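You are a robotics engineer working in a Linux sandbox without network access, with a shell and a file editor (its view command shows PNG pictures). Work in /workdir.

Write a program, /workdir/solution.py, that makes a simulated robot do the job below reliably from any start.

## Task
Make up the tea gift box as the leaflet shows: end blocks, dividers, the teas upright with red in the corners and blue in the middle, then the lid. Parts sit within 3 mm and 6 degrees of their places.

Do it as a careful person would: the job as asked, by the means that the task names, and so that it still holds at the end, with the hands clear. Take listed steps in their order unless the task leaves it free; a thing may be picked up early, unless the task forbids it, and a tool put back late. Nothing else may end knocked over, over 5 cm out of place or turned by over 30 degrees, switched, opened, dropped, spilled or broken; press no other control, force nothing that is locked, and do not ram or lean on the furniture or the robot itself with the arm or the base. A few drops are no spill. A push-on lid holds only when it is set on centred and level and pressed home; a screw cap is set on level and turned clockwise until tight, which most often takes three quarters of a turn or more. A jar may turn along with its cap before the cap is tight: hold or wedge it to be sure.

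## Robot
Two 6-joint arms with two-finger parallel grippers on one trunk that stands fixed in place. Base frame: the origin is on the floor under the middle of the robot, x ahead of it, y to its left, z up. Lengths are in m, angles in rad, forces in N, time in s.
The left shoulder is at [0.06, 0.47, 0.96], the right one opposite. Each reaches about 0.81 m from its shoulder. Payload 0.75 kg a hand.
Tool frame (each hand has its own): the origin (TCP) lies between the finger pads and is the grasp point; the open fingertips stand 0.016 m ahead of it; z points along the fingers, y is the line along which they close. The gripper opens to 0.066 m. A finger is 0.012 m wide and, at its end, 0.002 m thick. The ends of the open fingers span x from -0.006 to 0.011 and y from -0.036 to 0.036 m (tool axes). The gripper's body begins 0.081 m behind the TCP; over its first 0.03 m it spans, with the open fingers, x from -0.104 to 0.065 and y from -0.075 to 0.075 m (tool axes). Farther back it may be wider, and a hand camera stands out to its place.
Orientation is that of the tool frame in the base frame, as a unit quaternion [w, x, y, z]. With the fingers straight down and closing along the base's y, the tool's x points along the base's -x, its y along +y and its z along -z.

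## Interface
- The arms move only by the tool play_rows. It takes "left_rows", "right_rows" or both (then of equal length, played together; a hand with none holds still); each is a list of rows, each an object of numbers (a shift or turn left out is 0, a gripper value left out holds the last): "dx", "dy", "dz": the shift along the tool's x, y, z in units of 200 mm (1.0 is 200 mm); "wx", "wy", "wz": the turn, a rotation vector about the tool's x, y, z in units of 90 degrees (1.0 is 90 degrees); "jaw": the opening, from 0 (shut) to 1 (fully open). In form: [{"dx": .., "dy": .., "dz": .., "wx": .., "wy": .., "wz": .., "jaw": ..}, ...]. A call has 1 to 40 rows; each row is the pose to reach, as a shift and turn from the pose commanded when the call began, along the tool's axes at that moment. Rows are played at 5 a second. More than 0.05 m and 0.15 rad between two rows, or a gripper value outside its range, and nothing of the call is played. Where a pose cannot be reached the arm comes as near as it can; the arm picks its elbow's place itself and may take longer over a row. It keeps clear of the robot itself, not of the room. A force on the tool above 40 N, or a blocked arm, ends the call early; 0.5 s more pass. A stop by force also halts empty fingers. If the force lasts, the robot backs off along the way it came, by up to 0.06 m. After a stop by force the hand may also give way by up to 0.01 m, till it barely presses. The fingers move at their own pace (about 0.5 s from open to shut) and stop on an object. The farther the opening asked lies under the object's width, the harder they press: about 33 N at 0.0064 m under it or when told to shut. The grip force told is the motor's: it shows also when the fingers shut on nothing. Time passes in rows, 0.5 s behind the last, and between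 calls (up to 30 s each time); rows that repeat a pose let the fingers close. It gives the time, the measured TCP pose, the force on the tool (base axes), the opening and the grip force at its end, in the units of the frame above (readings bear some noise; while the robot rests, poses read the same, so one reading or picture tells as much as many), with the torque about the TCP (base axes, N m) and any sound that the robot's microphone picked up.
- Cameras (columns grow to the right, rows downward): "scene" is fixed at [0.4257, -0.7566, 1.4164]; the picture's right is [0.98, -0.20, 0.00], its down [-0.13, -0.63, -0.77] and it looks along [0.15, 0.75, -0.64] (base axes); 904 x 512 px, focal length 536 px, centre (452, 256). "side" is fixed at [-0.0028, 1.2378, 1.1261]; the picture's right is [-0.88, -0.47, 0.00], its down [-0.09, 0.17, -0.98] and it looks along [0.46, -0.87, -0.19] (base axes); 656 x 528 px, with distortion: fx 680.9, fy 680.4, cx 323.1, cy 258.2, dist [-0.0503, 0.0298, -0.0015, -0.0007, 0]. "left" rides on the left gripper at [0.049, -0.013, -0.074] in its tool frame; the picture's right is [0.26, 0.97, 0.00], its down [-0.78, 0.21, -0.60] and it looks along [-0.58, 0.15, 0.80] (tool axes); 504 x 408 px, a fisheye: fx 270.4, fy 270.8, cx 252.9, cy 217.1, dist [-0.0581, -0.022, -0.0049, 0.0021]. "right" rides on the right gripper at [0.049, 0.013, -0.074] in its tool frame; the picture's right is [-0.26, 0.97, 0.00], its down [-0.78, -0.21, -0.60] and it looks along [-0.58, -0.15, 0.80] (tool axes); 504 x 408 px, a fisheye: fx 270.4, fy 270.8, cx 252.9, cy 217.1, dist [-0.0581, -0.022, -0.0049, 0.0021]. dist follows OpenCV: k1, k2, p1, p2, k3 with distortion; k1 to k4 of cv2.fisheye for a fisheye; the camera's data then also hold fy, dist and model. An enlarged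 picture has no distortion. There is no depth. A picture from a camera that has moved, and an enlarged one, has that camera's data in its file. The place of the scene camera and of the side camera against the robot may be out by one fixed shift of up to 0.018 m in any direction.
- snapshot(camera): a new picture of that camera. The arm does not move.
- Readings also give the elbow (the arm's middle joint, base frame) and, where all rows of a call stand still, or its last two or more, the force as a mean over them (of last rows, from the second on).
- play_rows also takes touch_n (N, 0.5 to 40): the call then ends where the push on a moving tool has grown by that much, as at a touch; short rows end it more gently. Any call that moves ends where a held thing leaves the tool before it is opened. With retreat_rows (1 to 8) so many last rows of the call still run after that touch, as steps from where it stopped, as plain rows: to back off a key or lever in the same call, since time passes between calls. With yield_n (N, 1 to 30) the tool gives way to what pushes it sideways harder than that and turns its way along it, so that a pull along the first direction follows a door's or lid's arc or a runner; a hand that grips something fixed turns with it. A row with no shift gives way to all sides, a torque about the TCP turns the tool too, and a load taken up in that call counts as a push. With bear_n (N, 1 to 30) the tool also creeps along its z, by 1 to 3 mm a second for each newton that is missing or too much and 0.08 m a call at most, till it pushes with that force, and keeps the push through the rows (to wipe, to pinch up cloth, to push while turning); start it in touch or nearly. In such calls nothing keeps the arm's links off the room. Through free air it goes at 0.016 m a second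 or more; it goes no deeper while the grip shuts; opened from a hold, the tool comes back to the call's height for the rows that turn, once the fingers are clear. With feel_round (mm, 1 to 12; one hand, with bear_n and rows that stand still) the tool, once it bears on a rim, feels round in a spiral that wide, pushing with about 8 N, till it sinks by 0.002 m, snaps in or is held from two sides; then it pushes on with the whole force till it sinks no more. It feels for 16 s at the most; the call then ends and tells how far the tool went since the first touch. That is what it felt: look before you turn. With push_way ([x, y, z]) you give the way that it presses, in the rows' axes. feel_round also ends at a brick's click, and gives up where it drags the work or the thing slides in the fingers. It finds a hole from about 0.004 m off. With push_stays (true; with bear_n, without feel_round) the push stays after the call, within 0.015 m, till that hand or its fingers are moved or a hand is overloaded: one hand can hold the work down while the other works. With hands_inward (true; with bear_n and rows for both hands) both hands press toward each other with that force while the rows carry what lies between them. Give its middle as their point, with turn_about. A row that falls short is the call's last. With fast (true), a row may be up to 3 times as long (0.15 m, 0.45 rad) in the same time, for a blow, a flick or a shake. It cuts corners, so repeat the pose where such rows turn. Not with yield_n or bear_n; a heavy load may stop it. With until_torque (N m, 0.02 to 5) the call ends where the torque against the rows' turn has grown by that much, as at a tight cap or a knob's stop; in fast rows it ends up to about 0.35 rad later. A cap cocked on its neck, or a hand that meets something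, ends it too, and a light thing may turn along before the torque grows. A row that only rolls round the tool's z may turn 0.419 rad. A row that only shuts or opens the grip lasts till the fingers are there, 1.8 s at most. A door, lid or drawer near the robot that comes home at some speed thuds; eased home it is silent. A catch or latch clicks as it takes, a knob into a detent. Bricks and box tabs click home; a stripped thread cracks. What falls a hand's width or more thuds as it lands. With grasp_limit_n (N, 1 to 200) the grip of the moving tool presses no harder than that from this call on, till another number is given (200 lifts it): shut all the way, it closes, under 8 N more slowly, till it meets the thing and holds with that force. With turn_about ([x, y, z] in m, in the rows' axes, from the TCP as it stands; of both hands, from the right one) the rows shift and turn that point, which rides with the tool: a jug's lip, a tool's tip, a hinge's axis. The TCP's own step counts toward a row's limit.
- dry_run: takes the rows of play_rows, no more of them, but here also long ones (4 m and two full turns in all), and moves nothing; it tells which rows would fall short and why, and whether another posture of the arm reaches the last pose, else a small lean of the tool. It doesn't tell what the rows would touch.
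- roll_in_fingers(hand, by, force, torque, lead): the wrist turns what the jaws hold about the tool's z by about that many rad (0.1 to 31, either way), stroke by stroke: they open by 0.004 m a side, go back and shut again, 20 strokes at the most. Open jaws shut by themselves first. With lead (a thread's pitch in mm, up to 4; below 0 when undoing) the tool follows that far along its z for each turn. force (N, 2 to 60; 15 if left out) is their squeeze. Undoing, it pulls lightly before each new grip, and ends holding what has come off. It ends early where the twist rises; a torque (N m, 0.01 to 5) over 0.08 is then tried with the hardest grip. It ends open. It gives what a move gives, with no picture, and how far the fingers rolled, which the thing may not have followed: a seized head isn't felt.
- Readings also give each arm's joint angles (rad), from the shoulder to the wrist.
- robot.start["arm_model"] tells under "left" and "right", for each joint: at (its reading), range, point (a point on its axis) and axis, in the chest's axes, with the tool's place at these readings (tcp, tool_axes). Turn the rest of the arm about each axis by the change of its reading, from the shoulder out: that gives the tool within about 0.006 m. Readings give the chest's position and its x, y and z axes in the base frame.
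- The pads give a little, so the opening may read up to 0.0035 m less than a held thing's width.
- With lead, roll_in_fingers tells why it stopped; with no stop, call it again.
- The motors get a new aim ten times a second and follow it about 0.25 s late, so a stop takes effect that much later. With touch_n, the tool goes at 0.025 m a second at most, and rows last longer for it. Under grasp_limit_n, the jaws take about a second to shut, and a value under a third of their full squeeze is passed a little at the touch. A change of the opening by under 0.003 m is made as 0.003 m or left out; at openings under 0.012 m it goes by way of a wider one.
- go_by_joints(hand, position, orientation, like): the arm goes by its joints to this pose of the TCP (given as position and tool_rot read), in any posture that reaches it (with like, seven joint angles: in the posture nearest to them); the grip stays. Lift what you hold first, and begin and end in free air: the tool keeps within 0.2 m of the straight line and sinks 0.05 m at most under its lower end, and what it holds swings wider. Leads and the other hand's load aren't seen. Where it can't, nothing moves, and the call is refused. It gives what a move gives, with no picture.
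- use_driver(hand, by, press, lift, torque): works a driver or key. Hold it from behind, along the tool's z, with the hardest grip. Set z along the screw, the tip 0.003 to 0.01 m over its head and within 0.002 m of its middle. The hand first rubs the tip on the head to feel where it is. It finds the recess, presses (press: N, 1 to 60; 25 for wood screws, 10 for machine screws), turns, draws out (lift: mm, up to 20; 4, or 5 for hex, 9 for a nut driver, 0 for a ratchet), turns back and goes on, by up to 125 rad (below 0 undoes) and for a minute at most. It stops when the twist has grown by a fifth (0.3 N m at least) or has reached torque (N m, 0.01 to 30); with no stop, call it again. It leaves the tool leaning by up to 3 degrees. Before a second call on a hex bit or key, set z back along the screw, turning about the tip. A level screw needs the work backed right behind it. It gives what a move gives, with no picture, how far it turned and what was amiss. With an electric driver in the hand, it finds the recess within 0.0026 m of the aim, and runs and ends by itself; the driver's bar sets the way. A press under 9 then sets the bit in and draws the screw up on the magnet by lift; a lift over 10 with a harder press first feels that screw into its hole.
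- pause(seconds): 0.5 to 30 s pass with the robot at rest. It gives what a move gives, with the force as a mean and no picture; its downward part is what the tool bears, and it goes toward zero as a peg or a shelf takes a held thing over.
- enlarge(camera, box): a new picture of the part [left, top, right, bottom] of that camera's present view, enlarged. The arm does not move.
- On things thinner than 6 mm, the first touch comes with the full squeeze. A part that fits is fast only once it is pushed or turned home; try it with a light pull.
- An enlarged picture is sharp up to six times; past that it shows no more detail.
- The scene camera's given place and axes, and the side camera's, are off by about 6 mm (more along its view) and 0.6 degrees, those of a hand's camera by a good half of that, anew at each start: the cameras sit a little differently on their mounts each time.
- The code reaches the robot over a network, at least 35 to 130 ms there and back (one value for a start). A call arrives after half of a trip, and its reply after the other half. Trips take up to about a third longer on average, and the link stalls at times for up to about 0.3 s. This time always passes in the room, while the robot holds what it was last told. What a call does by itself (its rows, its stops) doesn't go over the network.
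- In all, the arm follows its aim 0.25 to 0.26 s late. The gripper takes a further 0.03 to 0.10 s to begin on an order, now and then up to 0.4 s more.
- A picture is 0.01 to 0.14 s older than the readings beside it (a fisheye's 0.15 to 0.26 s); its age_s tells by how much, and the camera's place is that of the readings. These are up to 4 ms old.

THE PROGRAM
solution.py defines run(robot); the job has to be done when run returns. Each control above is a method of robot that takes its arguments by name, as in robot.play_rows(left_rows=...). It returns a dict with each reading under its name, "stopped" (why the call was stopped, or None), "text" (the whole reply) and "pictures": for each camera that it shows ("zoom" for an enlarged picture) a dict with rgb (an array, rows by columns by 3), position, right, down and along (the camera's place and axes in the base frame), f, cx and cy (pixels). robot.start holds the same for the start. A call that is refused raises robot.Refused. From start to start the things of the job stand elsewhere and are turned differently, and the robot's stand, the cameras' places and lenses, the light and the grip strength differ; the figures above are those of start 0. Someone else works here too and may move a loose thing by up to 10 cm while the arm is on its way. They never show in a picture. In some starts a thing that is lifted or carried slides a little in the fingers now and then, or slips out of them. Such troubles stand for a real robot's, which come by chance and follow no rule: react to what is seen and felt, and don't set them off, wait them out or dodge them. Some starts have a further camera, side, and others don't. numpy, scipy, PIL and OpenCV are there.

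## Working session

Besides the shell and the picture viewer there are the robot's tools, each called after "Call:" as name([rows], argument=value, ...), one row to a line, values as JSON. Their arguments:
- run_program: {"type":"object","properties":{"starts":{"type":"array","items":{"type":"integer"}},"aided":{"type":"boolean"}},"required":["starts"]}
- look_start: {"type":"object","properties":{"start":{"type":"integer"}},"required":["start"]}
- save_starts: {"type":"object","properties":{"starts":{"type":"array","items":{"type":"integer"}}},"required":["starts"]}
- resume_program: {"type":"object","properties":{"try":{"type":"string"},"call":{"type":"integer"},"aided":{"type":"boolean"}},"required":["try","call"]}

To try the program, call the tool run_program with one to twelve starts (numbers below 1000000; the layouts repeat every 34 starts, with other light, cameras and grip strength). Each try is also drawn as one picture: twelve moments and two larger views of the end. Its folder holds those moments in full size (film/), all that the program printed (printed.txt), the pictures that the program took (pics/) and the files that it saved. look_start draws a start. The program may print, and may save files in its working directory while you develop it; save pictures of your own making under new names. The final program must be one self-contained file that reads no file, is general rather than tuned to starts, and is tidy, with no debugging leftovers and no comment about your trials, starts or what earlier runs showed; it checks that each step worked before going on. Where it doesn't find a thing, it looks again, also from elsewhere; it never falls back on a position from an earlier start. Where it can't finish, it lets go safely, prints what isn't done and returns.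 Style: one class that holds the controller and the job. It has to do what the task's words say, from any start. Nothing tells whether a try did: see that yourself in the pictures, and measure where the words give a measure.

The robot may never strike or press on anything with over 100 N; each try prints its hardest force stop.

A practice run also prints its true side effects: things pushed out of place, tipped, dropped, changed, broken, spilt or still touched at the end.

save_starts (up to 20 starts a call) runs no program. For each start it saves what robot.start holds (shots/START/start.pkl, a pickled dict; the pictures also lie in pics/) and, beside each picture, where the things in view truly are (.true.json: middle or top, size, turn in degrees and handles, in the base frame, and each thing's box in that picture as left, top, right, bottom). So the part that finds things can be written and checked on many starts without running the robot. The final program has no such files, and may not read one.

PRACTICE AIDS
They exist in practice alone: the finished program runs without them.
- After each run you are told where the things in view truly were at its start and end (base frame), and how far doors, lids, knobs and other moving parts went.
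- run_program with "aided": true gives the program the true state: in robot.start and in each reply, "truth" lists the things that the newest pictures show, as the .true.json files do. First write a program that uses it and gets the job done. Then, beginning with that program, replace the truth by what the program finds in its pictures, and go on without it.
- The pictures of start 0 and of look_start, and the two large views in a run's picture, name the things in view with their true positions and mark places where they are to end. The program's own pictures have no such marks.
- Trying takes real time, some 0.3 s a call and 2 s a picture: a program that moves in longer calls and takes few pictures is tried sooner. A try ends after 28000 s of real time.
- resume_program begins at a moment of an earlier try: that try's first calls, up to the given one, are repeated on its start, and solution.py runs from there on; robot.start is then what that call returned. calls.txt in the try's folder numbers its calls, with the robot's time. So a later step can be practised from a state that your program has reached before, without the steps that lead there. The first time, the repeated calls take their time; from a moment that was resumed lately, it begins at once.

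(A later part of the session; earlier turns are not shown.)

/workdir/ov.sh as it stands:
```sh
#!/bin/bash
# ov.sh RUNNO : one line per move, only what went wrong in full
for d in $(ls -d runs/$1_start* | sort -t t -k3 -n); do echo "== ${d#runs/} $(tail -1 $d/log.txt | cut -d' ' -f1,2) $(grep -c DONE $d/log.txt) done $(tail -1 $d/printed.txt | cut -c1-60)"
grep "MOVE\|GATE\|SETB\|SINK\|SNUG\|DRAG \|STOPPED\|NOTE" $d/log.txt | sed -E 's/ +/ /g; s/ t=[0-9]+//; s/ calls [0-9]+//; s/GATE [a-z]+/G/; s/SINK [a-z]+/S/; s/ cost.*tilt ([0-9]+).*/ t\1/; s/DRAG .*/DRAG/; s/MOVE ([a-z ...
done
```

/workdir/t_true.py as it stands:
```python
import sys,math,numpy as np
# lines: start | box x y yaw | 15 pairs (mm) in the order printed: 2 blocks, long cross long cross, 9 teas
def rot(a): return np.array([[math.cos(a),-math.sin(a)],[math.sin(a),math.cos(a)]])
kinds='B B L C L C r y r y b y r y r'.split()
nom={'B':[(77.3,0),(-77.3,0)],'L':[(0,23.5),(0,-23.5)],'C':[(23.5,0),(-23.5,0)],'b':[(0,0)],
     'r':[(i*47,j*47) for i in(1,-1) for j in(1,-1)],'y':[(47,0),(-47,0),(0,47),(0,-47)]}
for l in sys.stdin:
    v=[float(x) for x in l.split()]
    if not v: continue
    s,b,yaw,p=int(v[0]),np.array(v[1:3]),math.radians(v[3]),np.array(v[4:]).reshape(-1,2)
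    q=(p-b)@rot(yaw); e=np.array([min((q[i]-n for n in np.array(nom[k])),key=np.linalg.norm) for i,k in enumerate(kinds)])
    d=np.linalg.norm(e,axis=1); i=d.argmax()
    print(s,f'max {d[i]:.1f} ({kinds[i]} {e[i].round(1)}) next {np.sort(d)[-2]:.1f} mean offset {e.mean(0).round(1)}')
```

Call:
run_program(starts=[167,168,169,170,171,172,173,174,175,176,177,178])

```text
start 167: the program ran to its end; ended at 1258 s after 1233 calls; force stops 0; side effects: none; picture: runs/047_start167/film.png
truly, at the start (base frame, m): tea gift box middle [0.561, 0.019, 0.76], turned -89.0 degrees; grooved end block middle [0.7, 0.144, 0.768], turned -175.0 degrees; grooved end block middle [0.57, -0.223, 0.768], turned -96.0 degrees; long divider middle [0.348, 0.291, 0.768], turned -79.0 degrees; cross divider middle [0.379, 0.297, 0.768], turned -79.0 degrees; long divider middle [0.411, 0.303, 0.768], turned -79.0 degrees; cross divider middle [0.442, 0.309, 0.768], turned -79.0 degrees; little tea carton middle [0.375, -0.44, 0.766], turned 77.0 degrees; tea tube middle [0.627, -0.164, 0.766], turned 47.0 degrees; little tea carton middle [0.53, -0.301, 0.766], turned 89.0 degrees; tea tube middle [0.581, -0.477, 0.766], turned -32.0 degrees; little tea carton middle [0.365, -0.162, 0.766], turned 105.0 degrees; tea tube middle [0.527, -0.12, 0.766], turned -130.0 degrees; little tea carton middle [0.362, 0.036, 0.766], turned -144.0 degrees; tea tube middle [0.774, -0.352, 0.766], turned 162.0 degrees; little tea carton middle [0.662, -0.479, 0.766], turned -171.0 degrees
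truly, at the end (base frame, m): tea gift box middle [0.401, 0.025, 0.76], turned -85.0 degrees; grooved end block middle [0.395, 0.102, 0.772], turned 95.0 degrees; grooved end block middle [0.407, -0.052, 0.772], turned -85.0 degrees; long divider middle [0.424, 0.026, 0.762], turned -86.0 degrees; cross divider middle [0.399, 0.048, 0.762], turned 5.0 degrees; long divider middle [0.377, 0.022, 0.762], turned -85.0 degrees; cross divider middle [0.402, 0.001, 0.762], turned 5.0 degrees; little tea carton middle [0.452, -0.019, 0.77], turned -175.0 degrees; tea tube middle [0.397, 0.071, 0.77], turned 90.0 degrees; little tea carton middle [0.357, -0.025, 0.77], turned -176.0 degrees; tea tube middle [0.354, 0.022, 0.77], turned 17.0 degrees; little tea carton middle [0.4, 0.023, 0.77], turned -175.0 degrees; tea tube middle [0.403, -0.023, 0.77], turned -92.0 degrees; little tea carton middle [0.35, 0.069, 0.77], turned -175.0 degrees; tea tube middle [0.447, 0.028, 0.77], turned 60.0 degrees; little tea carton middle [0.444, 0.075, 0.77], turned -85.0 degrees
Setback: stopped in row 5 (left hand): the held thing left the tool; the commanded pose is now the measured one
Setback: a pose is beyond the right arm
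Setback: a pose is beyond the right arm
The gift box is made up.

start 168: the program ran to its end; ended at 1209 s after 1130 calls; force stops 0; side effects: none; picture: runs/047_start168/film.png
truly, at the start (base frame, m): tea gift box middle [0.561, -0.027, 0.76], turned 151.0 degrees; grooved end block middle [0.647, -0.163, 0.768], turned -89.0 degrees; grooved end block middle [0.706, -0.295, 0.768], turned 45.0 degrees; long divider middle [0.403, 0.25, 0.768], turned -85.0 degrees; cross divider middle [0.435, 0.253, 0.768], turned -85.0 degrees; long divider middle [0.467, 0.256, 0.768], turned -85.0 degrees; cross divider middle [0.499, 0.259, 0.768], turned -85.0 degrees; little tea carton middle [0.494, -0.386, 0.766], turned 40.0 degrees; tea tube middle [0.385, -0.204, 0.766], turned 146.0 degrees; little tea carton middle [0.585, -0.258, 0.766], turned -55.0 degrees; tea tube middle [0.593, -0.339, 0.766], turned -168.0 degrees; little tea carton middle [0.578, -0.451, 0.766], turned 161.0 degrees; tea tube middle [0.7, -0.456, 0.766], turned -1.0 degrees; little tea carton middle [0.459, -0.203, 0.766], turned 11.0 degrees; tea tube middle [0.598, -0.533, 0.766], turned -96.0 degrees; little tea carton middle [0.443, -0.295, 0.766], turned -36.0 degrees
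truly, at the end (base frame, m): tea gift box middle [0.466, -0.023, 0.76], turned 92.0 degrees; grooved end block middle [0.469, -0.101, 0.772], turned -88.0 degrees; grooved end block middle [0.462, 0.053, 0.772], turned 92.0 degrees; long divider middle [0.488, -0.024, 0.762], turned 92.0 degrees; cross divider middle [0.466, -0.049, 0.762], turned -178.0 degrees; long divider middle [0.442, -0.026, 0.762], turned -87.0 degrees; cross divider middle [0.464, -0.001, 0.762], turned -178.0 degrees; little tea carton middle [0.513, -0.069, 0.77], turned 92.0 degrees; tea tube middle [0.419, -0.025, 0.77], turned 157.0 degrees; little tea carton middle [0.417, 0.021, 0.77], turned 3.0 degrees; tea tube middle [0.513, -0.024, 0.77], turned -167.0 degrees; little tea carton middle [0.465, -0.024, 0.77], turned -180.0 degrees; tea tube middle [0.464, 0.023, 0.77], turned 69.0 degrees; little tea carton middle [0.421, -0.074, 0.77], turned 93.0 degrees; tea tube middle [0.466, -0.072, 0.77], turned -15.0 degrees; little tea carton middle [0.512, 0.025, 0.77], turned -87.0 degrees
The gift box is made up.

start 169: the program ran to its end; ended at 1449 s after 1326 calls; force stops 0; side effects: none; picture: runs/047_start169/film.png
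truly, at the start (base frame, m): tea gift box middle [0.549, 0.052, 0.76], turned 97.0 degrees; grooved end block middle [0.639, -0.08, 0.768], turned 88.0 degrees; grooved end block middle [0.603, -0.16, 0.768], turned 72.0 degrees; long divider middle [0.303, 0.332, 0.768], turned -93.0 degrees; cross divider middle [0.335, 0.33, 0.768], turned -93.0 degrees; long divider middle [0.367, 0.328, 0.768], turned -93.0 degrees; cross divider middle [0.399, 0.326, 0.768], turned -93.0 degrees; little tea carton middle [0.321, -0.35, 0.766], turned -180.0 degrees; tea tube middle [0.313, -0.022, 0.766], turned 48.0 degrees; little tea carton middle [0.318, -0.16, 0.766], turned 92.0 degrees; tea tube middle [0.426, -0.072, 0.766], turned -173.0 degrees; little tea carton middle [0.549, -0.419, 0.766], turned 37.0 degrees; tea tube middle [0.725, -0.239, 0.766], turned -115.0 degrees; little tea carton middle [0.446, -0.394, 0.766], turned 139.0 degrees; tea tube middle [0.39, -0.286, 0.766], turned 25.0 degrees; little tea carton middle [0.653, -0.298, 0.766], turned -65.0 degrees
truly, at the end (base frame, m): tea gift box middle [0.411, 0.006, 0.76], turned -53.0 degrees; grooved end block middle [0.365, 0.068, 0.772], turned 127.0 degrees; grooved end block middle [0.458, -0.056, 0.772], turned -53.0 degrees; long divider middle [0.43, 0.02, 0.762], turned -53.0 degrees; cross divider middle [0.398, 0.025, 0.762], turned -143.0 degrees; long divider middle [0.393, -0.009, 0.762], turned -53.0 degrees; cross divider middle [0.426, -0.013, 0.762], turned -143.0 degrees; little tea carton middle [0.403, -0.061, 0.77], turned -53.0 degrees; tea tube middle [0.383, 0.046, 0.77], turned 62.0 degrees; little tea carton middle [0.347, 0.015, 0.77], turned 125.0 degrees; tea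 tube middle [0.374, -0.021, 0.77], turned -158.0 degrees; little tea carton middle [0.41, 0.006, 0.77], turned 38.0 degrees; tea tube middle [0.45, 0.034, 0.77], turned -72.0 degrees; little tea carton middle [0.421, 0.071, 0.77], turned 37.0 degrees; tea tube middle [0.439, -0.032, 0.77], turned 108.0 degrees; little tea carton middle [0.478, -0.003, 0.77], turned -53.0 degrees
Setback: the cross does not go in
Setback: the cross does not go in
Setback: the cross does not go in
Setback: the cross does not go in
Setback: the yellow has moved
The gift box is made up.

start 170: the program ran to its end; ended at 1279 s after 1166 calls; force stops 0; side effects: none; picture: runs/047_start170/film.png
truly, at the start (base frame, m): tea gift box middle [0.53, 0.131, 0.76], turned -30.0 degrees; grooved end block middle [0.699, 0.091, 0.768], turned 22.0 degrees; grooved end block middle [0.699, -0.129, 0.768], turned -76.0 degrees; long divider middle [0.407, 0.381, 0.768], turned -99.0 degrees; cross divider middle [0.438, 0.376, 0.768], turned -99.0 degrees; long divider middle [0.47, 0.371, 0.768], turned -99.0 degrees; cross divider middle [0.502, 0.366, 0.768], turned -99.0 degrees; little tea carton middle [0.416, -0.375, 0.766], turned -68.0 degrees; tea tube middle [0.593, -0.057, 0.766], turned 158.0 degrees; little tea carton middle [0.705, -0.269, 0.766], turned 84.0 degrees; tea tube middle [0.491, -0.064, 0.766], turned -93.0 degrees; little tea carton middle [0.612, -0.373, 0.766], turned -101.0 degrees; tea tube middle [0.575, -0.281, 0.766], turned 64.0 degrees; little tea carton middle [0.426, -0.125, 0.766], turned 89.0 degrees; tea tube middle [0.431, -0.284, 0.766], turned 129.0 degrees; little tea carton middle [0.582, -0.138, 0.766], turned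 -157.0 degrees
truly, at the end (base frame, m): tea gift box middle [0.471, -0.066, 0.76], turned -95.0 degrees; grooved end block middle [0.478, 0.011, 0.772], turned 85.0 degrees; grooved end block middle [0.463, -0.143, 0.772], turned -95.0 degrees; long divider middle [0.494, -0.069, 0.762], turned -95.0 degrees; cross divider middle [0.468, -0.09, 0.762], turned -6.0 degrees; long divider middle [0.447, -0.064, 0.762], turned -95.0 degrees; cross divider middle [0.472, -0.043, 0.762], turned -6.0 degrees; little tea carton middle [0.429, -0.015, 0.77], turned -6.0 degrees; tea tube middle [0.476, -0.019, 0.77], turned -169.0 degrees; little tea carton middle [0.522, -0.026, 0.77], turned 175.0 degrees; tea tube middle [0.466, -0.113, 0.77], turned -68.0 degrees; little tea carton middle [0.469, -0.065, 0.77], turned -95.0 degrees; tea tube middle [0.516, -0.071, 0.77], turned 57.0 degrees; little tea carton middle [0.419, -0.109, 0.77], turned 175.0 degrees; tea tube middle [0.424, -0.062, 0.77], turned 162.0 degrees; little tea carton middle [0.512, -0.117, 0.77], turned -95.0 degrees
Setback: the yellow has moved
The gift box is made up.

start 171: the program ran to its end; ended at 1233 s after 1195 calls; force stops 0; side effects: none; picture: runs/047_start171/film.png
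truly, at the start (base frame, m): tea gift box middle [0.503, 0.043, 0.76], turned 119.0 degrees; grooved end block middle [0.538, -0.121, 0.768], turned -81.0 degrees; grooved end block middle [0.564, -0.184, 0.768], turned -98.0 degrees; long divider middle [0.321, 0.311, 0.768], turned -73.0 degrees; cross divider middle [0.352, 0.321, 0.768], turned -73.0 degrees; long divider middle [0.382, 0.33, 0.768], turned -73.0 degrees; cross divider middle [0.413, 0.339, 0.768], turned -73.0 degrees; little tea carton middle [0.513, -0.252, 0.766], turned -113.0 degrees; tea tube middle [0.367, -0.333, 0.766], turned 167.0 degrees; little tea carton middle [0.506, -0.327, 0.766], turned -176.0 degrees; tea tube middle [0.339, -0.199, 0.766], turned 131.0 degrees; little tea carton middle [0.332, -0.473, 0.766], turned 179.0 degrees; tea tube middle [0.357, -0.112, 0.766], turned -155.0 degrees; little tea carton middle [0.351, 0.12, 0.766], turned -176.0 degrees; tea tube middle [0.599, -0.248, 0.766], turned -46.0 degrees; little tea carton middle [0.29, 0.027, 0.766], turned -143.0 degrees
truly, at the end (base frame, m): tea gift box middle [0.437, 0.031, 0.76], turned -131.0 degrees; grooved end block middle [0.488, 0.09, 0.772], turned 49.0 degrees; grooved end block middle [0.387, -0.028, 0.772], turned -131.0 degrees; long divider middle [0.42, 0.046, 0.762], turned -130.0 degrees; cross divider middle [0.452, 0.049, 0.762], turned -41.0 degrees; long divider middle [0.455, 0.016, 0.762], turned -130.0 degrees; cross divider middle [0.422, 0.013, 0.762], turned -40.0 degrees; little tea carton middle [0.503, 0.037, 0.77], turned -40.0 degrees; tea tube middle [0.467, 0.066, 0.77], turned 75.0 degrees; little tea carton middle [0.443, -0.033, 0.77], turned -130.0 degrees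; tea tube middle [0.407, -0.005, 0.77], turned 144.0 degrees; little tea carton middle [0.438, 0.031, 0.77], turned 142.0 degrees; tea tube middle [0.402, 0.062, 0.77], turned 171.0 degrees; little tea carton middle [0.431, 0.097, 0.77], turned 139.0 degrees; tea tube middle [0.472, 0.0, 0.77], turned 4.0 degrees; little tea carton middle [0.371, 0.026, 0.77], turned 139.0 degrees
Setback: the yellow is not seen where it should be
Setback: the yellow is not seen where it should be
The gift box is made up.

start 172: the program ran to its end; ended at 1263 s after 1224 calls; force stops 0; side effects: none; picture: runs/047_start172/film.png
truly, at the start (base frame, m): tea gift box middle [0.568, 0.108, 0.76], turned -50.0 degrees; grooved end block middle [0.485, -0.111, 0.768], turned 94.0 degrees; grooved end block middle [0.504, -0.385, 0.768], turned 97.0 degrees; long divider middle [0.351, 0.328, 0.768], turned -78.0 degrees; cross divider middle [0.382, 0.335, 0.768], turned -78.0 degrees; long divider middle [0.413, 0.341, 0.768], turned -78.0 degrees; cross divider middle [0.445, 0.348, 0.768], turned -78.0 degrees; little tea carton middle [0.465, -0.199, 0.766], turned -21.0 degrees; tea tube middle [0.36, -0.012, 0.766], turned 82.0 degrees; little tea carton middle [0.302, -0.213, 0.766], turned 157.0 degrees; tea tube middle [0.324, -0.307, 0.766], turned 84.0 degrees; little tea carton middle [0.766, -0.303, 0.766], turned -47.0 degrees; tea tube middle [0.373, -0.104, 0.766], turned -27.0 degrees; little tea carton middle [0.503, -0.454, 0.766], turned -13.0 degrees; tea tube middle [0.444, -0.309, 0.766], turned -18.0 degrees; little tea carton middle [0.643, -0.327, 0.766], turned -62.0 degrees
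truly, at the end (base frame, m): tea gift box middle [0.399, 0.022, 0.76], turned -22.0 degrees; grooved end block middle [0.47, -0.008, 0.772], turned -22.0 degrees; grooved end block middle [0.327, 0.05, 0.772], turned 158.0 degrees; long divider middle [0.391, -0.001, 0.762], turned -22.0 degrees; cross divider middle [0.421, 0.012, 0.762], turned -113.0 degrees; long divider middle [0.408, 0.042, 0.762], turned -22.0 degrees; cross divider middle [0.378, 0.029, 0.762], turned -112.0 degrees; little tea carton middle [0.425, -0.04, 0.77], turned -22.0 degrees; tea tube middle [0.356, 0.039, 0.77], turned -7.0 degrees; little tea carton middle [0.462, 0.049, 0.77], turned 158.0 degrees; tea tube middle [0.442, 0.004, 0.77], turned 169.0 degrees; little tea carton middle [0.399, 0.022, 0.77], turned -112.0 degrees; tea tube middle [0.381, -0.022, 0.77], turned -19.0 degrees; little tea carton middle [0.336, -0.004, 0.77], turned -22.0 degrees; tea tube middle [0.416, 0.066, 0.77], turned 93.0 degrees; little tea carton middle [0.372, 0.083, 0.77], turned -21.0 degrees
Setback: the yellow is not seen where it should be
Setback: the red does not go in
The gift box is made up.

start 173: the program ran to its end; ended at 1101 s after 1024 calls; force stops 0; side effects: none; picture: runs/047_start173/film.png
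truly, at the start (base frame, m): tea gift box middle [0.496, 0.148, 0.76], turned 1.0 degrees; grooved end block middle [0.642, 0.015, 0.768], turned -10.0 degrees; grooved end block middle [0.572, -0.185, 0.768], turned 133.0 degrees; long divider middle [0.387, 0.344, 0.768], turned -94.0 degrees; cross divider middle [0.419, 0.341, 0.768], turned -94.0 degrees; long divider middle [0.451, 0.339, 0.768], turned -94.0 degrees; cross divider middle [0.483, 0.337, 0.768], turned -94.0 degrees; little tea carton middle [0.498, -0.313, 0.766], turned 129.0 degrees; tea tube middle [0.745, -0.338, 0.766], turned 68.0 degrees; little tea carton middle [0.351, -0.356, 0.766], turned 112.0 degrees; tea tube middle [0.515, 0.0, 0.766], turned -156.0 degrees; little tea carton middle [0.617, -0.329, 0.766], turned -168.0 degrees; tea tube middle [0.423, -0.07, 0.766], turned -177.0 degrees; little tea carton middle [0.59, -0.437, 0.766], turned 127.0 degrees; tea tube middle [0.439, -0.21, 0.766], turned 137.0 degrees; little tea carton middle [0.469, -0.48, 0.766], turned 35.0 degrees
truly, at the end (base frame, m): tea gift box middle [0.405, -0.006, 0.76], turned 88.0 degrees; grooved end block middle [0.408, 0.072, 0.772], turned 88.0 degrees; grooved end block middle [0.402, -0.083, 0.772], turned -92.0 degrees; long divider middle [0.381, -0.005, 0.762], turned 88.0 degrees; cross divider middle [0.406, 0.018, 0.762], turned 178.0 degrees; long divider middle [0.428, -0.007, 0.762], turned 88.0 degrees; cross divider middle [0.404, -0.029, 0.762], turned 178.0 degrees; little tea carton middle [0.356, -0.052, 0.77], turned 177.0 degrees; tea tube middle [0.406, 0.041, 0.77], turned 119.0 degrees; little tea carton middle [0.359, 0.042, 0.77], turned 178.0 degrees; tea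 tube middle [0.451, -0.009, 0.77], turned 170.0 degrees; little tea carton middle [0.405, -0.006, 0.77], turned -95.0 degrees; tea tube middle [0.403, -0.053, 0.77], turned -127.0 degrees; little tea carton middle [0.453, 0.039, 0.77], turned -92.0 degrees; tea tube middle [0.358, -0.005, 0.77], turned 143.0 degrees; little tea carton middle [0.449, -0.056, 0.77], turned 178.0 degrees
The gift box is made up.

start 174: the program ran to its end; ended at 1128 s after 1070 calls; force stops 0; side effects: none; picture: runs/047_start174/film.png
truly, at the start (base frame, m): tea gift box middle [0.401, 0.038, 0.76], turned 159.0 degrees; grooved end block middle [0.581, -0.11, 0.768], turned 85.0 degrees; grooved end block middle [0.572, -0.171, 0.768], turned -97.0 degrees; long divider middle [0.296, 0.312, 0.768], turned -91.0 degrees; cross divider middle [0.328, 0.312, 0.768], turned -91.0 degrees; long divider middle [0.36, 0.311, 0.768], turned -91.0 degrees; cross divider middle [0.392, 0.31, 0.768], turned -91.0 degrees; little tea carton middle [0.458, -0.268, 0.766], turned -108.0 degrees; tea tube middle [0.458, -0.162, 0.766], turned 173.0 degrees; little tea carton middle [0.554, -0.29, 0.766], turned 110.0 degrees; tea tube middle [0.398, -0.374, 0.766], turned -111.0 degrees; little tea carton middle [0.505, -0.373, 0.766], turned 97.0 degrees; tea tube middle [0.574, -0.383, 0.766], turned -93.0 degrees; little tea carton middle [0.372, -0.126, 0.766], turned 38.0 degrees; tea tube middle [0.647, -0.336, 0.766], turned -80.0 degrees; little tea carton middle [0.336, -0.458, 0.766], turned -162.0 degrees
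truly, at the end (base frame, m): tea gift box middle [0.413, 0.003, 0.76], turned 149.0 degrees; grooved end block middle [0.346, 0.042, 0.772], turned 149.0 degrees; grooved end block middle [0.479, -0.037, 0.772], turned -31.0 degrees; long divider middle [0.426, 0.022, 0.762], turned -31.0 degrees; cross divider middle [0.434, -0.01, 0.762], turned -121.0 degrees; long divider middle [0.402, -0.018, 0.762], turned -31.0 degrees; cross divider middle [0.393, 0.014, 0.762], turned -120.0 degrees; little tea carton middle [0.477, 0.019, 0.77], turned -121.0 degrees; tea tube middle [0.454, -0.021, 0.77], turned 157.0 degrees; little tea carton middle [0.396, 0.067, 0.77], turned 149.0 degrees; tea tube middle [0.371, 0.027, 0.77], turned -128.0 degrees; little tea carton middle [0.415, 0.003, 0.77], turned 149.0 degrees; tea tube middle [0.389, -0.037, 0.77], turned -44.0 degrees; little tea carton middle [0.43, -0.062, 0.77], turned -32.0 degrees; tea tube middle [0.437, 0.045, 0.77], turned -28.0 degrees; little tea carton middle [0.348, -0.012, 0.77], turned -31.0 degrees
The gift box is made up.

start 175: the program ran to its end; ended at 1267 s after 1197 calls; force stops 0; side effects: none; picture: runs/047_start175/film.png
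truly, at the start (base frame, m): tea gift box middle [0.585, 0.133, 0.76], turned 84.0 degrees; grooved end block middle [0.388, 0.093, 0.768], turned -3.0 degrees; grooved end block middle [0.65, -0.119, 0.768], turned -10.0 degrees; long divider middle [0.341, 0.303, 0.768], turned -92.0 degrees; cross divider middle [0.373, 0.302, 0.768], turned -92.0 degrees; long divider middle [0.405, 0.301, 0.768], turned -92.0 degrees; cross divider middle [0.437, 0.3, 0.768], turned -92.0 degrees; little tea carton middle [0.56, -0.155, 0.766], turned 26.0 degrees; tea tube middle [0.374, -0.132, 0.766], turned -11.0 degrees; little tea carton middle [0.421, -0.325, 0.766], turned 109.0 degrees; tea tube middle [0.426, -0.043, 0.766], turned -81.0 degrees; little tea carton middle [0.694, -0.346, 0.766], turned -37.0 degrees; tea tube middle [0.652, -0.266, 0.766], turned -95.0 degrees; little tea carton middle [0.417, -0.221, 0.766], turned -67.0 degrees; tea tube middle [0.524, -0.257, 0.766], turned 90.0 degrees; little tea carton middle [0.346, -0.044, 0.766], turned -6.0 degrees
truly, at the end (base frame, m): tea gift box middle [0.442, 0.105, 0.76], turned -5.0 degrees; grooved end block middle [0.519, 0.097, 0.772], turned -5.0 degrees; grooved end block middle [0.365, 0.111, 0.772], turned 175.0 degrees; long divider middle [0.439, 0.081, 0.762], turned -5.0 degrees; cross divider middle [0.465, 0.102, 0.762], turned -96.0 degrees; long divider middle [0.444, 0.128, 0.762], turned -5.0 degrees; cross divider middle [0.418, 0.106, 0.762], turned -95.0 degrees; little tea carton middle [0.391, 0.063, 0.77], turned 85.0 degrees; tea tube middle [0.488, 0.102, 0.77], turned 14.0 degrees; little tea carton middle [0.495, 0.147, 0.77], turned 175.0 degrees; tea tube middle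 [0.446, 0.151, 0.77], turned -78.0 degrees; little tea carton middle [0.44, 0.104, 0.77], turned 85.0 degrees; tea tube middle [0.396, 0.108, 0.77], turned -74.0 degrees; little tea carton middle [0.485, 0.055, 0.77], turned 85.0 degrees; tea tube middle [0.438, 0.057, 0.77], turned 131.0 degrees; little tea carton middle [0.398, 0.155, 0.77], turned 85.0 degrees
Setback: the yellow has moved
The gift box is made up.

start 176: the program ran to its end; ended at 590 s after 551 calls; force stops 3, the hardest at 43 N; side effects: tea cross is still touched; picture: runs/047_start176/film.png
truly, at the start (base frame, m): tea gift box middle [0.498, -0.017, 0.76], turned 87.0 degrees; grooved end block middle [0.577, -0.227, 0.768], turned 107.0 degrees; grooved end block middle [0.646, -0.42, 0.768], turned -111.0 degrees; long divider middle [0.31, 0.214, 0.768], turned -81.0 degrees; cross divider middle [0.342, 0.219, 0.768], turned -81.0 degrees; long divider middle [0.374, 0.225, 0.768], turned -81.0 degrees; cross divider middle [0.405, 0.23, 0.768], turned -81.0 degrees; little tea carton middle [0.367, -0.303, 0.766], turned -108.0 degrees; tea tube middle [0.316, -0.227, 0.766], turned -57.0 degrees; little tea carton middle [0.51, -0.38, 0.766], turned 112.0 degrees; tea tube middle [0.345, -0.522, 0.766], turned -27.0 degrees; little tea carton middle [0.383, -0.437, 0.766], turned 27.0 degrees; tea tube middle [0.289, -0.38, 0.766], turned -72.0 degrees; little tea carton middle [0.363, -0.032, 0.766], turned -112.0 degrees; tea tube middle [0.42, -0.194, 0.766], turned 87.0 degrees; little tea carton middle [0.604, -0.541, 0.766], turned -115.0 degrees
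truly, at the end (base frame, m): tea gift box middle [0.517, 0.229, 0.76], turned 136.0 degrees; grooved end block middle [0.462, 0.282, 0.772], turned 137.0 degrees; grooved end block middle [0.574, 0.176, 0.772], turned -44.0 degrees; long divider middle [0.535, 0.246, 0.762], turned -44.0 degrees; cross divider middle [0.433, 0.242, 0.819], turned -32.0 degrees; long divider middle [0.511, 0.225, 0.786], turned -24.0 degrees; cross divider middle [0.497, 0.252, 0.808], turned 70.0 degrees; little tea carton middle [0.367, -0.303, 0.766], turned -108.0 degrees; tea tube middle [0.316, -0.227, 0.766], turned -57.0 degrees; little tea carton middle [0.51, -0.38, 0.766], turned 112.0 degrees; tea tube middle [0.345, -0.522, 0.766], turned -27.0 degrees; little tea carton middle [0.383, -0.437, 0.766], turned 27.0 degrees; tea tube middle [0.289, -0.38, 0.766], turned -72.0 degrees; little tea carton middle [0.306, -0.026, 0.766], turned -83.0 degrees; tea tube middle [0.42, -0.194, 0.766], turned 87.0 degrees; little tea carton middle [0.604, -0.541, 0.766], turned -115.0 degrees
Setback: the cross does not go in
Setback: the cross does not go in
Setback: the cross does not go in
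Setback: a pose is beyond the left arm
Setback: a pose is beyond the left arm
Setback: a pose is beyond the left arm
Setback: a pose is beyond the left arm
Setback: a pose is beyond the left arm
Setback: a pose is beyond the left arm
Not done, not in its place: cross, blue, yellow, yellow, yellow, yellow, red, red, red, red, lid

start 177: the program ran to its end; ended at 985 s after 952 calls; force stops 0; side effects: none; picture: runs/047_start177/film.png
truly, at the start (base frame, m): tea gift box middle [0.429, -0.055, 0.76], turned -98.0 degrees; grooved end block middle [0.574, -0.189, 0.768], turned -83.0 degrees; grooved end block middle [0.463, -0.274, 0.768], turned -103.0 degrees; long divider middle [0.306, 0.206, 0.768], turned -98.0 degrees; cross divider middle [0.337, 0.202, 0.768], turned -98.0 degrees; long divider middle [0.369, 0.197, 0.768], turned -98.0 degrees; cross divider middle [0.401, 0.193, 0.768], turned -98.0 degrees; little tea carton middle [0.323, -0.397, 0.766], turned 7.0 degrees; tea tube middle [0.47, -0.344, 0.766], turned -61.0 degrees; little tea carton middle [0.627, -0.385, 0.766], turned -24.0 degrees; tea tube middle [0.511, -0.495, 0.766], turned 42.0 degrees; little tea carton middle [0.633, -0.482, 0.766], turned 149.0 degrees; tea tube middle [0.609, -0.102, 0.766], turned 57.0 degrees; little tea carton middle [0.411, -0.465, 0.766], turned 8.0 degrees; tea tube middle [0.303, -0.485, 0.766], turned 121.0 degrees; little tea carton middle [0.319, -0.253, 0.766], turned -93.0 degrees
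truly, at the end (base frame, m): tea gift box middle [0.377, -0.007, 0.76], turned -4.0 degrees; grooved end block middle [0.3, -0.002, 0.772], turned 176.0 degrees; grooved end block middle [0.454, -0.013, 0.772], turned -4.0 degrees; long divider middle [0.375, -0.03, 0.762], turned 176.0 degrees; cross divider middle [0.4, -0.008, 0.762], turned -94.0 degrees; long divider middle [0.378, 0.017, 0.762], turned 176.0 degrees; cross divider middle [0.353, -0.005, 0.762], turned -94.0 degrees; little tea carton middle [0.326, -0.05, 0.77], turned -4.0 degrees; tea tube middle [0.374, -0.053, 0.77], turned -27.0 degrees; little tea carton middle [0.427, 0.036, 0.77], turned -4.0 degrees; tea tube middle [0.33, -0.004, 0.77], turned 76.0 degrees; little tea carton middle [0.375, -0.005, 0.77], turned -94.0 degrees; tea tube middle [0.381, 0.04, 0.77], turned 83.0 degrees; little tea carton middle [0.42, -0.057, 0.77], turned -4.0 degrees; tea tube middle [0.425, -0.01, 0.77], turned 144.0 degrees; little tea carton middle [0.332, 0.043, 0.77], turned -94.0 degrees
The gift box is made up.

start 178: the program ran to its end; ended at 1152 s after 1085 calls; force stops 0; side effects: none; picture: runs/047_start178/film.png
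truly, at the start (base frame, m): tea gift box middle [0.583, 0.002, 0.76], turned 105.0 degrees; grooved end block middle [0.407, -0.023, 0.768], turned -160.0 degrees; grooved end block middle [0.609, -0.168, 0.768], turned 94.0 degrees; long divider middle [0.325, 0.177, 0.768], turned -70.0 degrees; cross divider middle [0.355, 0.188, 0.768], turned -70.0 degrees; long divider middle [0.385, 0.199, 0.768], turned -70.0 degrees; cross divider middle [0.415, 0.21, 0.768], turned -70.0 degrees; little tea carton middle [0.558, -0.229, 0.766], turned 173.0 degrees; tea tube middle [0.329, 0.03, 0.766], turned 123.0 degrees; little tea carton middle [0.588, -0.476, 0.766], turned -68.0 degrees; tea tube middle [0.494, -0.494, 0.766], turned 155.0 degrees; little tea carton middle [0.426, -0.149, 0.766], turned 174.0 degrees; tea tube middle [0.352, -0.338, 0.766], turned 123.0 degrees; little tea carton middle [0.349, -0.186, 0.766], turned -161.0 degrees; tea tube middle [0.498, -0.298, 0.766], turned 112.0 degrees; little tea carton middle [0.312, -0.111, 0.766], turned -4.0 degrees
truly, at the end (base frame, m): tea gift box middle [0.467, -0.044, 0.76], turned 52.0 degrees; grooved end block middle [0.42, -0.105, 0.772], turned -128.0 degrees; grooved end block middle [0.515, 0.016, 0.772], turned 52.0 degrees; long divider middle [0.449, -0.029, 0.762], turned -128.0 degrees; cross divider middle [0.453, -0.063, 0.762], turned 142.0 degrees; long divider middle [0.486, -0.059, 0.762], turned -128.0 degrees; cross divider middle [0.482, -0.025, 0.762], turned 142.0 degrees; little tea carton middle [0.459, 0.022, 0.77], turned -128.0 degrees; tea tube middle [0.43, -0.015, 0.77], turned 116.0 degrees; little tea carton middle [0.476, -0.11, 0.77], turned -38.0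 degrees; tea tube middle [0.504, -0.074, 0.77], turned 155.0 degrees; little tea carton middle [0.467, -0.044, 0.77], turned 142.0 degrees; tea tube middle [0.438, -0.082, 0.77], turned 146.0 degrees; little tea carton middle [0.533, -0.035, 0.77], turned 141.0 degrees; tea tube middle [0.496, -0.008, 0.77], turned 142.0 degrees; little tea carton middle [0.402, -0.052, 0.77], turned -38.0 degrees
The gift box is made up.
```

```bash
cd /workdir && cat > true047.txt <<'EOF'
167 401 25 -85 395 102 407 -52 424 26 399 48 377 22 402 1 452 -19 397 71 357 -25 354 22 400 23 403 -23 350 69 447 28 444 75
168 466 -23 92 469 -101 462 53 488 -24 466 -49 442 -26 464 -1 513 -69 419 -25 417 21 513 -24 465 -24 464 23 421 -74 466 -72 512 25
169 411 6 -53 365 68 458 -56 430 20 398 25 393 -9 426 -13 403 -61 383 46 347 15 374 -21 410 6 450 34 421 71 439 -32 478 -3
170 471 -66 -95 478 11 463 -143 494 -69 468 -90 447 -64 472 -43 429 -15 476 -19 522 -26 466 -113 469 -65 516 -71 419 -109 424 -62 512 -117
171 437 31 -131 488 90 387 -28 420 46 452 49 455 16 422 13 503 37 467 66 443 -33 407 -5 438 31 402 62 431 97 472 0 371 26
172 399 22 -22 470 -8 327 50 391 -1 421 12 408 42 378 29 425 -40 356 39 462 49 442 4 399 22 381 -22 336 -4 416 66 372 83
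173 405 -6 88 408 72 402 -83 381 -5 406 18 428 -7 404 -29 356 -52 406 41 359 42 451 -9 405 -6 403 -53 453 39 358 -5 449 -56
174 413 3 149 346 42 479 -37 426 22 434 -10 402 -18 393 14 477 19 454 -21 396 67 371 27 415 3 389 -37 430 -62 437 45 348 -12
175 442 105 -5 519 97 365 111 439 81 465 102 444 128 418 106 391 63 488 102 495 147 446 151 440 104 396 108 485 55 438 57 398 155
177 377 -7 -4 300 -2 454 -13 375 -30 400 -8 378 17 353 -5 326 -50 374 -53 427 36 330 -4 375 -5 381 40 420 -57 425 -10 332 43
178 467 -44 52 420 -105 515 16 449 -29 453 -63 486 -59 482 -25 459 22 430 -15 476 -110 504 -74 467 -44 438 -82 533 -35 496 -8 402 -52
EOF
python t_true.py < true047.txt; ./ov.sh 047 | cut -c1-230
```

```text
167 max 2.4 (y [ 1.  -2.2]) next 2.2 mean offset [ 0.4 -0.5]
168 max 2.6 (C [-2.5  0.9]) next 2.6 mean offset [-1.4  0.7]
169 max 2.5 (y [-1.8  1.7]) next 1.8 mean offset [0.4 0.5]
170 max 2.7 (r [2.7 0.3]) next 2.2 mean offset [ 0.4 -0.6]
171 max 2.7 (r [-2.6 -0.5]) next 1.4 mean offset [-0.2  0.1]
172 max 2.1 (r [1.3 1.6]) next 2.0 mean offset [ 0.2 -0.6]
173 max 1.9 (r [-1.4  1.3]) next 1.7 mean offset [-0.2  0.4]
174 max 2.0 (b [-1.7 -1. ]) next 1.7 mean offset [-0.2  0.1]
175 max 2.2 (b [-1.9 -1.2]) next 2.2 mean offset [-0.2 -0.5]
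177 max 2.8 (b [-2.1  1.9]) next 1.4 mean offset [-0.4  0.2]
178 max 1.1 (y [-0.9 -0.6]) next 1.0 mean offset [ 0.  -0.4]
== 047_start167 #1233 t=1258 19 done The gift box is made up.
 stage-red DRAG blo
  #128 M blo lNone t34 | STOP | !SLIP | NOTE survey left 1 ['block']
 stage-blo blo lon lon cro cro
  #429 M blu r6 t21 | G 60 ok | G 40 X | G 40 X | G 40 ok | S 9 ok
 yel yel yel
  #721 M yel r10 t42 | G 60 ok | G 40 ok | S 13 ok | !a pose is beyond the right arm | NOTE again 1 | G 60 ok | G 40 ok | !a pose is beyond the right arm | NOTE again 2
 yel
  #869 M red l11 t7 | G 60 ok | G 40 ok | S 9 ok | NOTE survey left 1 ['lid']
 red red
  #1024 M red r12 t35 | G 60 ok | G 40 X | G 40 X | G 40 ok | S 21 ok | NOTE centre red 14 [-1.56 2.22] | NOTE top grip right tilt 28 closing [-0. 1.] | NOTE centre yellow 7 [-2.87 -0.12] | NOTE top grip left tilt 7 closing [-0.56
 lid
== 047_start168 #1130 t=1209 17 done The gift box is made up.
 DRAG blo stage-blo blo lon SNUG
  #242 M lon l2 t28 | G 67 X | G 67 ok | G 54 ok | S 5 ok
 DRAG cro cro DRAG blu yel yel yel yel red red red
  #901 M red r13 t42 | G 60 ok | G 40 ok | S 21 ok | NOTE centre yellow 9 [ 1.06 -2.48] | NOTE top grip right tilt 21 closing [-0.92 -0.38] | NOTE centre red 11 [ 1.73 -1.72] | NOTE top grip right tilt 35 closing [ 0.01 -1. ] | NO
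 lid
== 047_start169 #1326 t=1449 18 done The gift box is made up.
 DRAG blo stage-lid DRAG blo DRAG
  #208 M lon l2 t0 | G 67 ok | G 54 X | G 54 X | G 54 X | G 54 X | G 54 X | G 54 ok | S 5 ok
 SNUG
  #322 M lon l3 t0 | G 67 X | G 67 ok | G 54 X | G 54 ok | S 5 ok
  #392 M cro l5 t0 | G 40 ok | G 22 ok | S 5 X | !cross does not go in | NOTE again 1 | G 40 ok | G 22 X | G 22 X | G 22 X | G 22 X | G 22 X | G 22 X | !cross does not go in | NOTE again 2 | G 40 ok | G 22 X | G 22 X | G 22 X | G 
 cro
  #724 M yel rNone t7 | !yellow has moved
 stage-yel DRAG blu yel yel yel yel red red red red lid
== 047_start170 #1166 t=1278 20 done The gift box is made up.
 DRAG stage-blo blo stage-blo blo DRAG lon
  #268 M lon l2 t14 | G 67 X | G 67 ok | G 54 ok | S 5 ok
 cro
  #388 M cro l4 t7 | G 40 ok | G 22 X | G 22 ok | S 5 ok
 stage-yel DRAG stage-red DRAG blu yel yel
  #688 M yel r9 t21 | !yellow has moved
 yel yel red red red
  #951 M red r13 t35 | G 60 ok | G 40 ok | S 21 ok | NOTE centre blue 6 [ 3.41 -0.33] | NOTE top grip right tilt 28 closing [-1. -0.] | NOTE centre yellow 7 [ 1.67 -1.49] | NOTE top grip right tilt 10 closing [-0.56 -0.83] | NOTE 
 lid
== 047_start171 #1195 t=1233 18 done The gift box is made up.
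 blo DRAG stage-blo blo DRAG
  #191 M lon l2 t7 | G 67 ok | G 54 X | G 54 ok | S 5 ok
 lon cro cro DRAG blu
  #510 M yel r8 t21 | G 60 ok | G 40 ok | !yellow is not seen | NOTE again 1 | G 60 ok | G 40 ok | S 5 ok | !yellow is not seen | NOTE again 2
 yel yel yel yel red red red
  #1052 M red r12 t35 | G 60 ok | G 40 ok | S 21 ok | NOTE centre red 13 [-2.12 -0.82] | NOTE top grip right tilt 28 closing [-0. 1.]
 lid
== 047_start172 #1224 t=1263 20 done The gift box is made up.
 DRAG stage-yel DRAG blo stage-blo blo lon lon cro cro stage-blu blu yel yel yel
  #717 M yel r7 t21 | !yellow is not seen | NOTE survey right 1 ['yellow']
 yel red
  #828 M red r12 t14 | G 60 ok | G 40 X | G 40 X | G 40 ok | S 25 ok
  #899 M red r13 t28 | G 60 ok | G 40 X | G 40 X | G 40 X | G 40 X | G 40 X | G 40 X | !red does not go in | NOTE again 1 | G 60 ok | G 40 X | G 40 X | G 40 ok | S 29 ok
 stage-red
  #1084 M red l11 t21 | G 60 ok | G 40 ok | S 17 ok | NOTE centre yellow 9 [ 2.58 -0.36] | NOTE top grip left tilt 14 closing [0.71 0.71]
 lid
== 047_start173 #1024 t=1101 19 done The gift box is made up.
 DRAG blo stage-yel DRAG stage-blo blo lon lon cro cro stage-yel DRAG blu yel yel
  #629 M yel r10 t21 | G 60 ok | G 40 X | G 40 ok | S 5 ok
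 yel red red red red lid
== 047_start174 #1070 t=1128 16 done The gift box is made up.
 blo blo
  #131 M lon l2 t7 | G 67 X | G 67 X | G 67 X | G 67 X | G 67 ok | G 54 ok | S 5 ok
 lon cro cro DRAG blu yel yel yel yel red red red
  #887 M red r11 t28 | G 60 ok | G 40 ok | S 29 ok | NOTE centre blue 6 [-1.15 -2.27] | NOTE top grip right tilt 21 closing [-1. -0.02] | NOTE centre yellow 9 [ 0.83 -2.27] | NOTE top grip left tilt 7 closing [0.71 0.71]
 lid
== 047_start175 #1197 t=1268 20 done The gift box is made up.
 blo DRAG DRAG stage-blo stage-blo blo
  #216 M lon l2 t14 | G 67 X | G 67 X | G 67 ok | G 54 X | G 54 ok | S 5 ok
  #299 M lon l3 t14 | G 67 X | G 67 ok | G 54 ok | S 5 ok
 DRAG cro cro DRAG blu yel yel yel
  #773 M yel r8 t35 | !yellow has moved
 yel red red stage-red red stage-red
  #1057 M red l11 t14 | G 60 ok | G 40 ok | S 21 ok | NOTE centre yellow 9 [ 1.05 -2.05] | NOTE top grip left tilt 7 closing [0.71 0.71]
 lid
== 047_start176 #549 t=588 6 done Not done, not in its place: cross, blue, yellow, yellow, yel
 DRAG blo blo stage-red DRAG lon lon cro
  #368 M cro l5 t21 | G 40 ok | G 22 ok | S 5 X | !cross does not go in | NOTE again 1 | G 40 ok | G 22 ok | S 5 X | !cross does not go in | NOTE again 2 | G 40 ok | G 22 X | G 22 X | G 22 ok | S 5 X | !cross does not go in | NOTE
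== 047_start177 #952 t=985 16 done The gift box is made up.
 DRAG blo blo DRAG lon lon DRAG cro cro blu yel yel yel yel red red red red lid
== 047_start178 #1085 t=1152 18 done The gift box is made up.
 DRAG blo stage-blo blo DRAG lon SNUG lon DRAG cro
  #393 M cro l4 t28 | G 40 ok | G 22 X | G 22 X | G 22 ok | S 5 ok
 stage-blu DRAG blu yel yel yel yel red red red red lid
```

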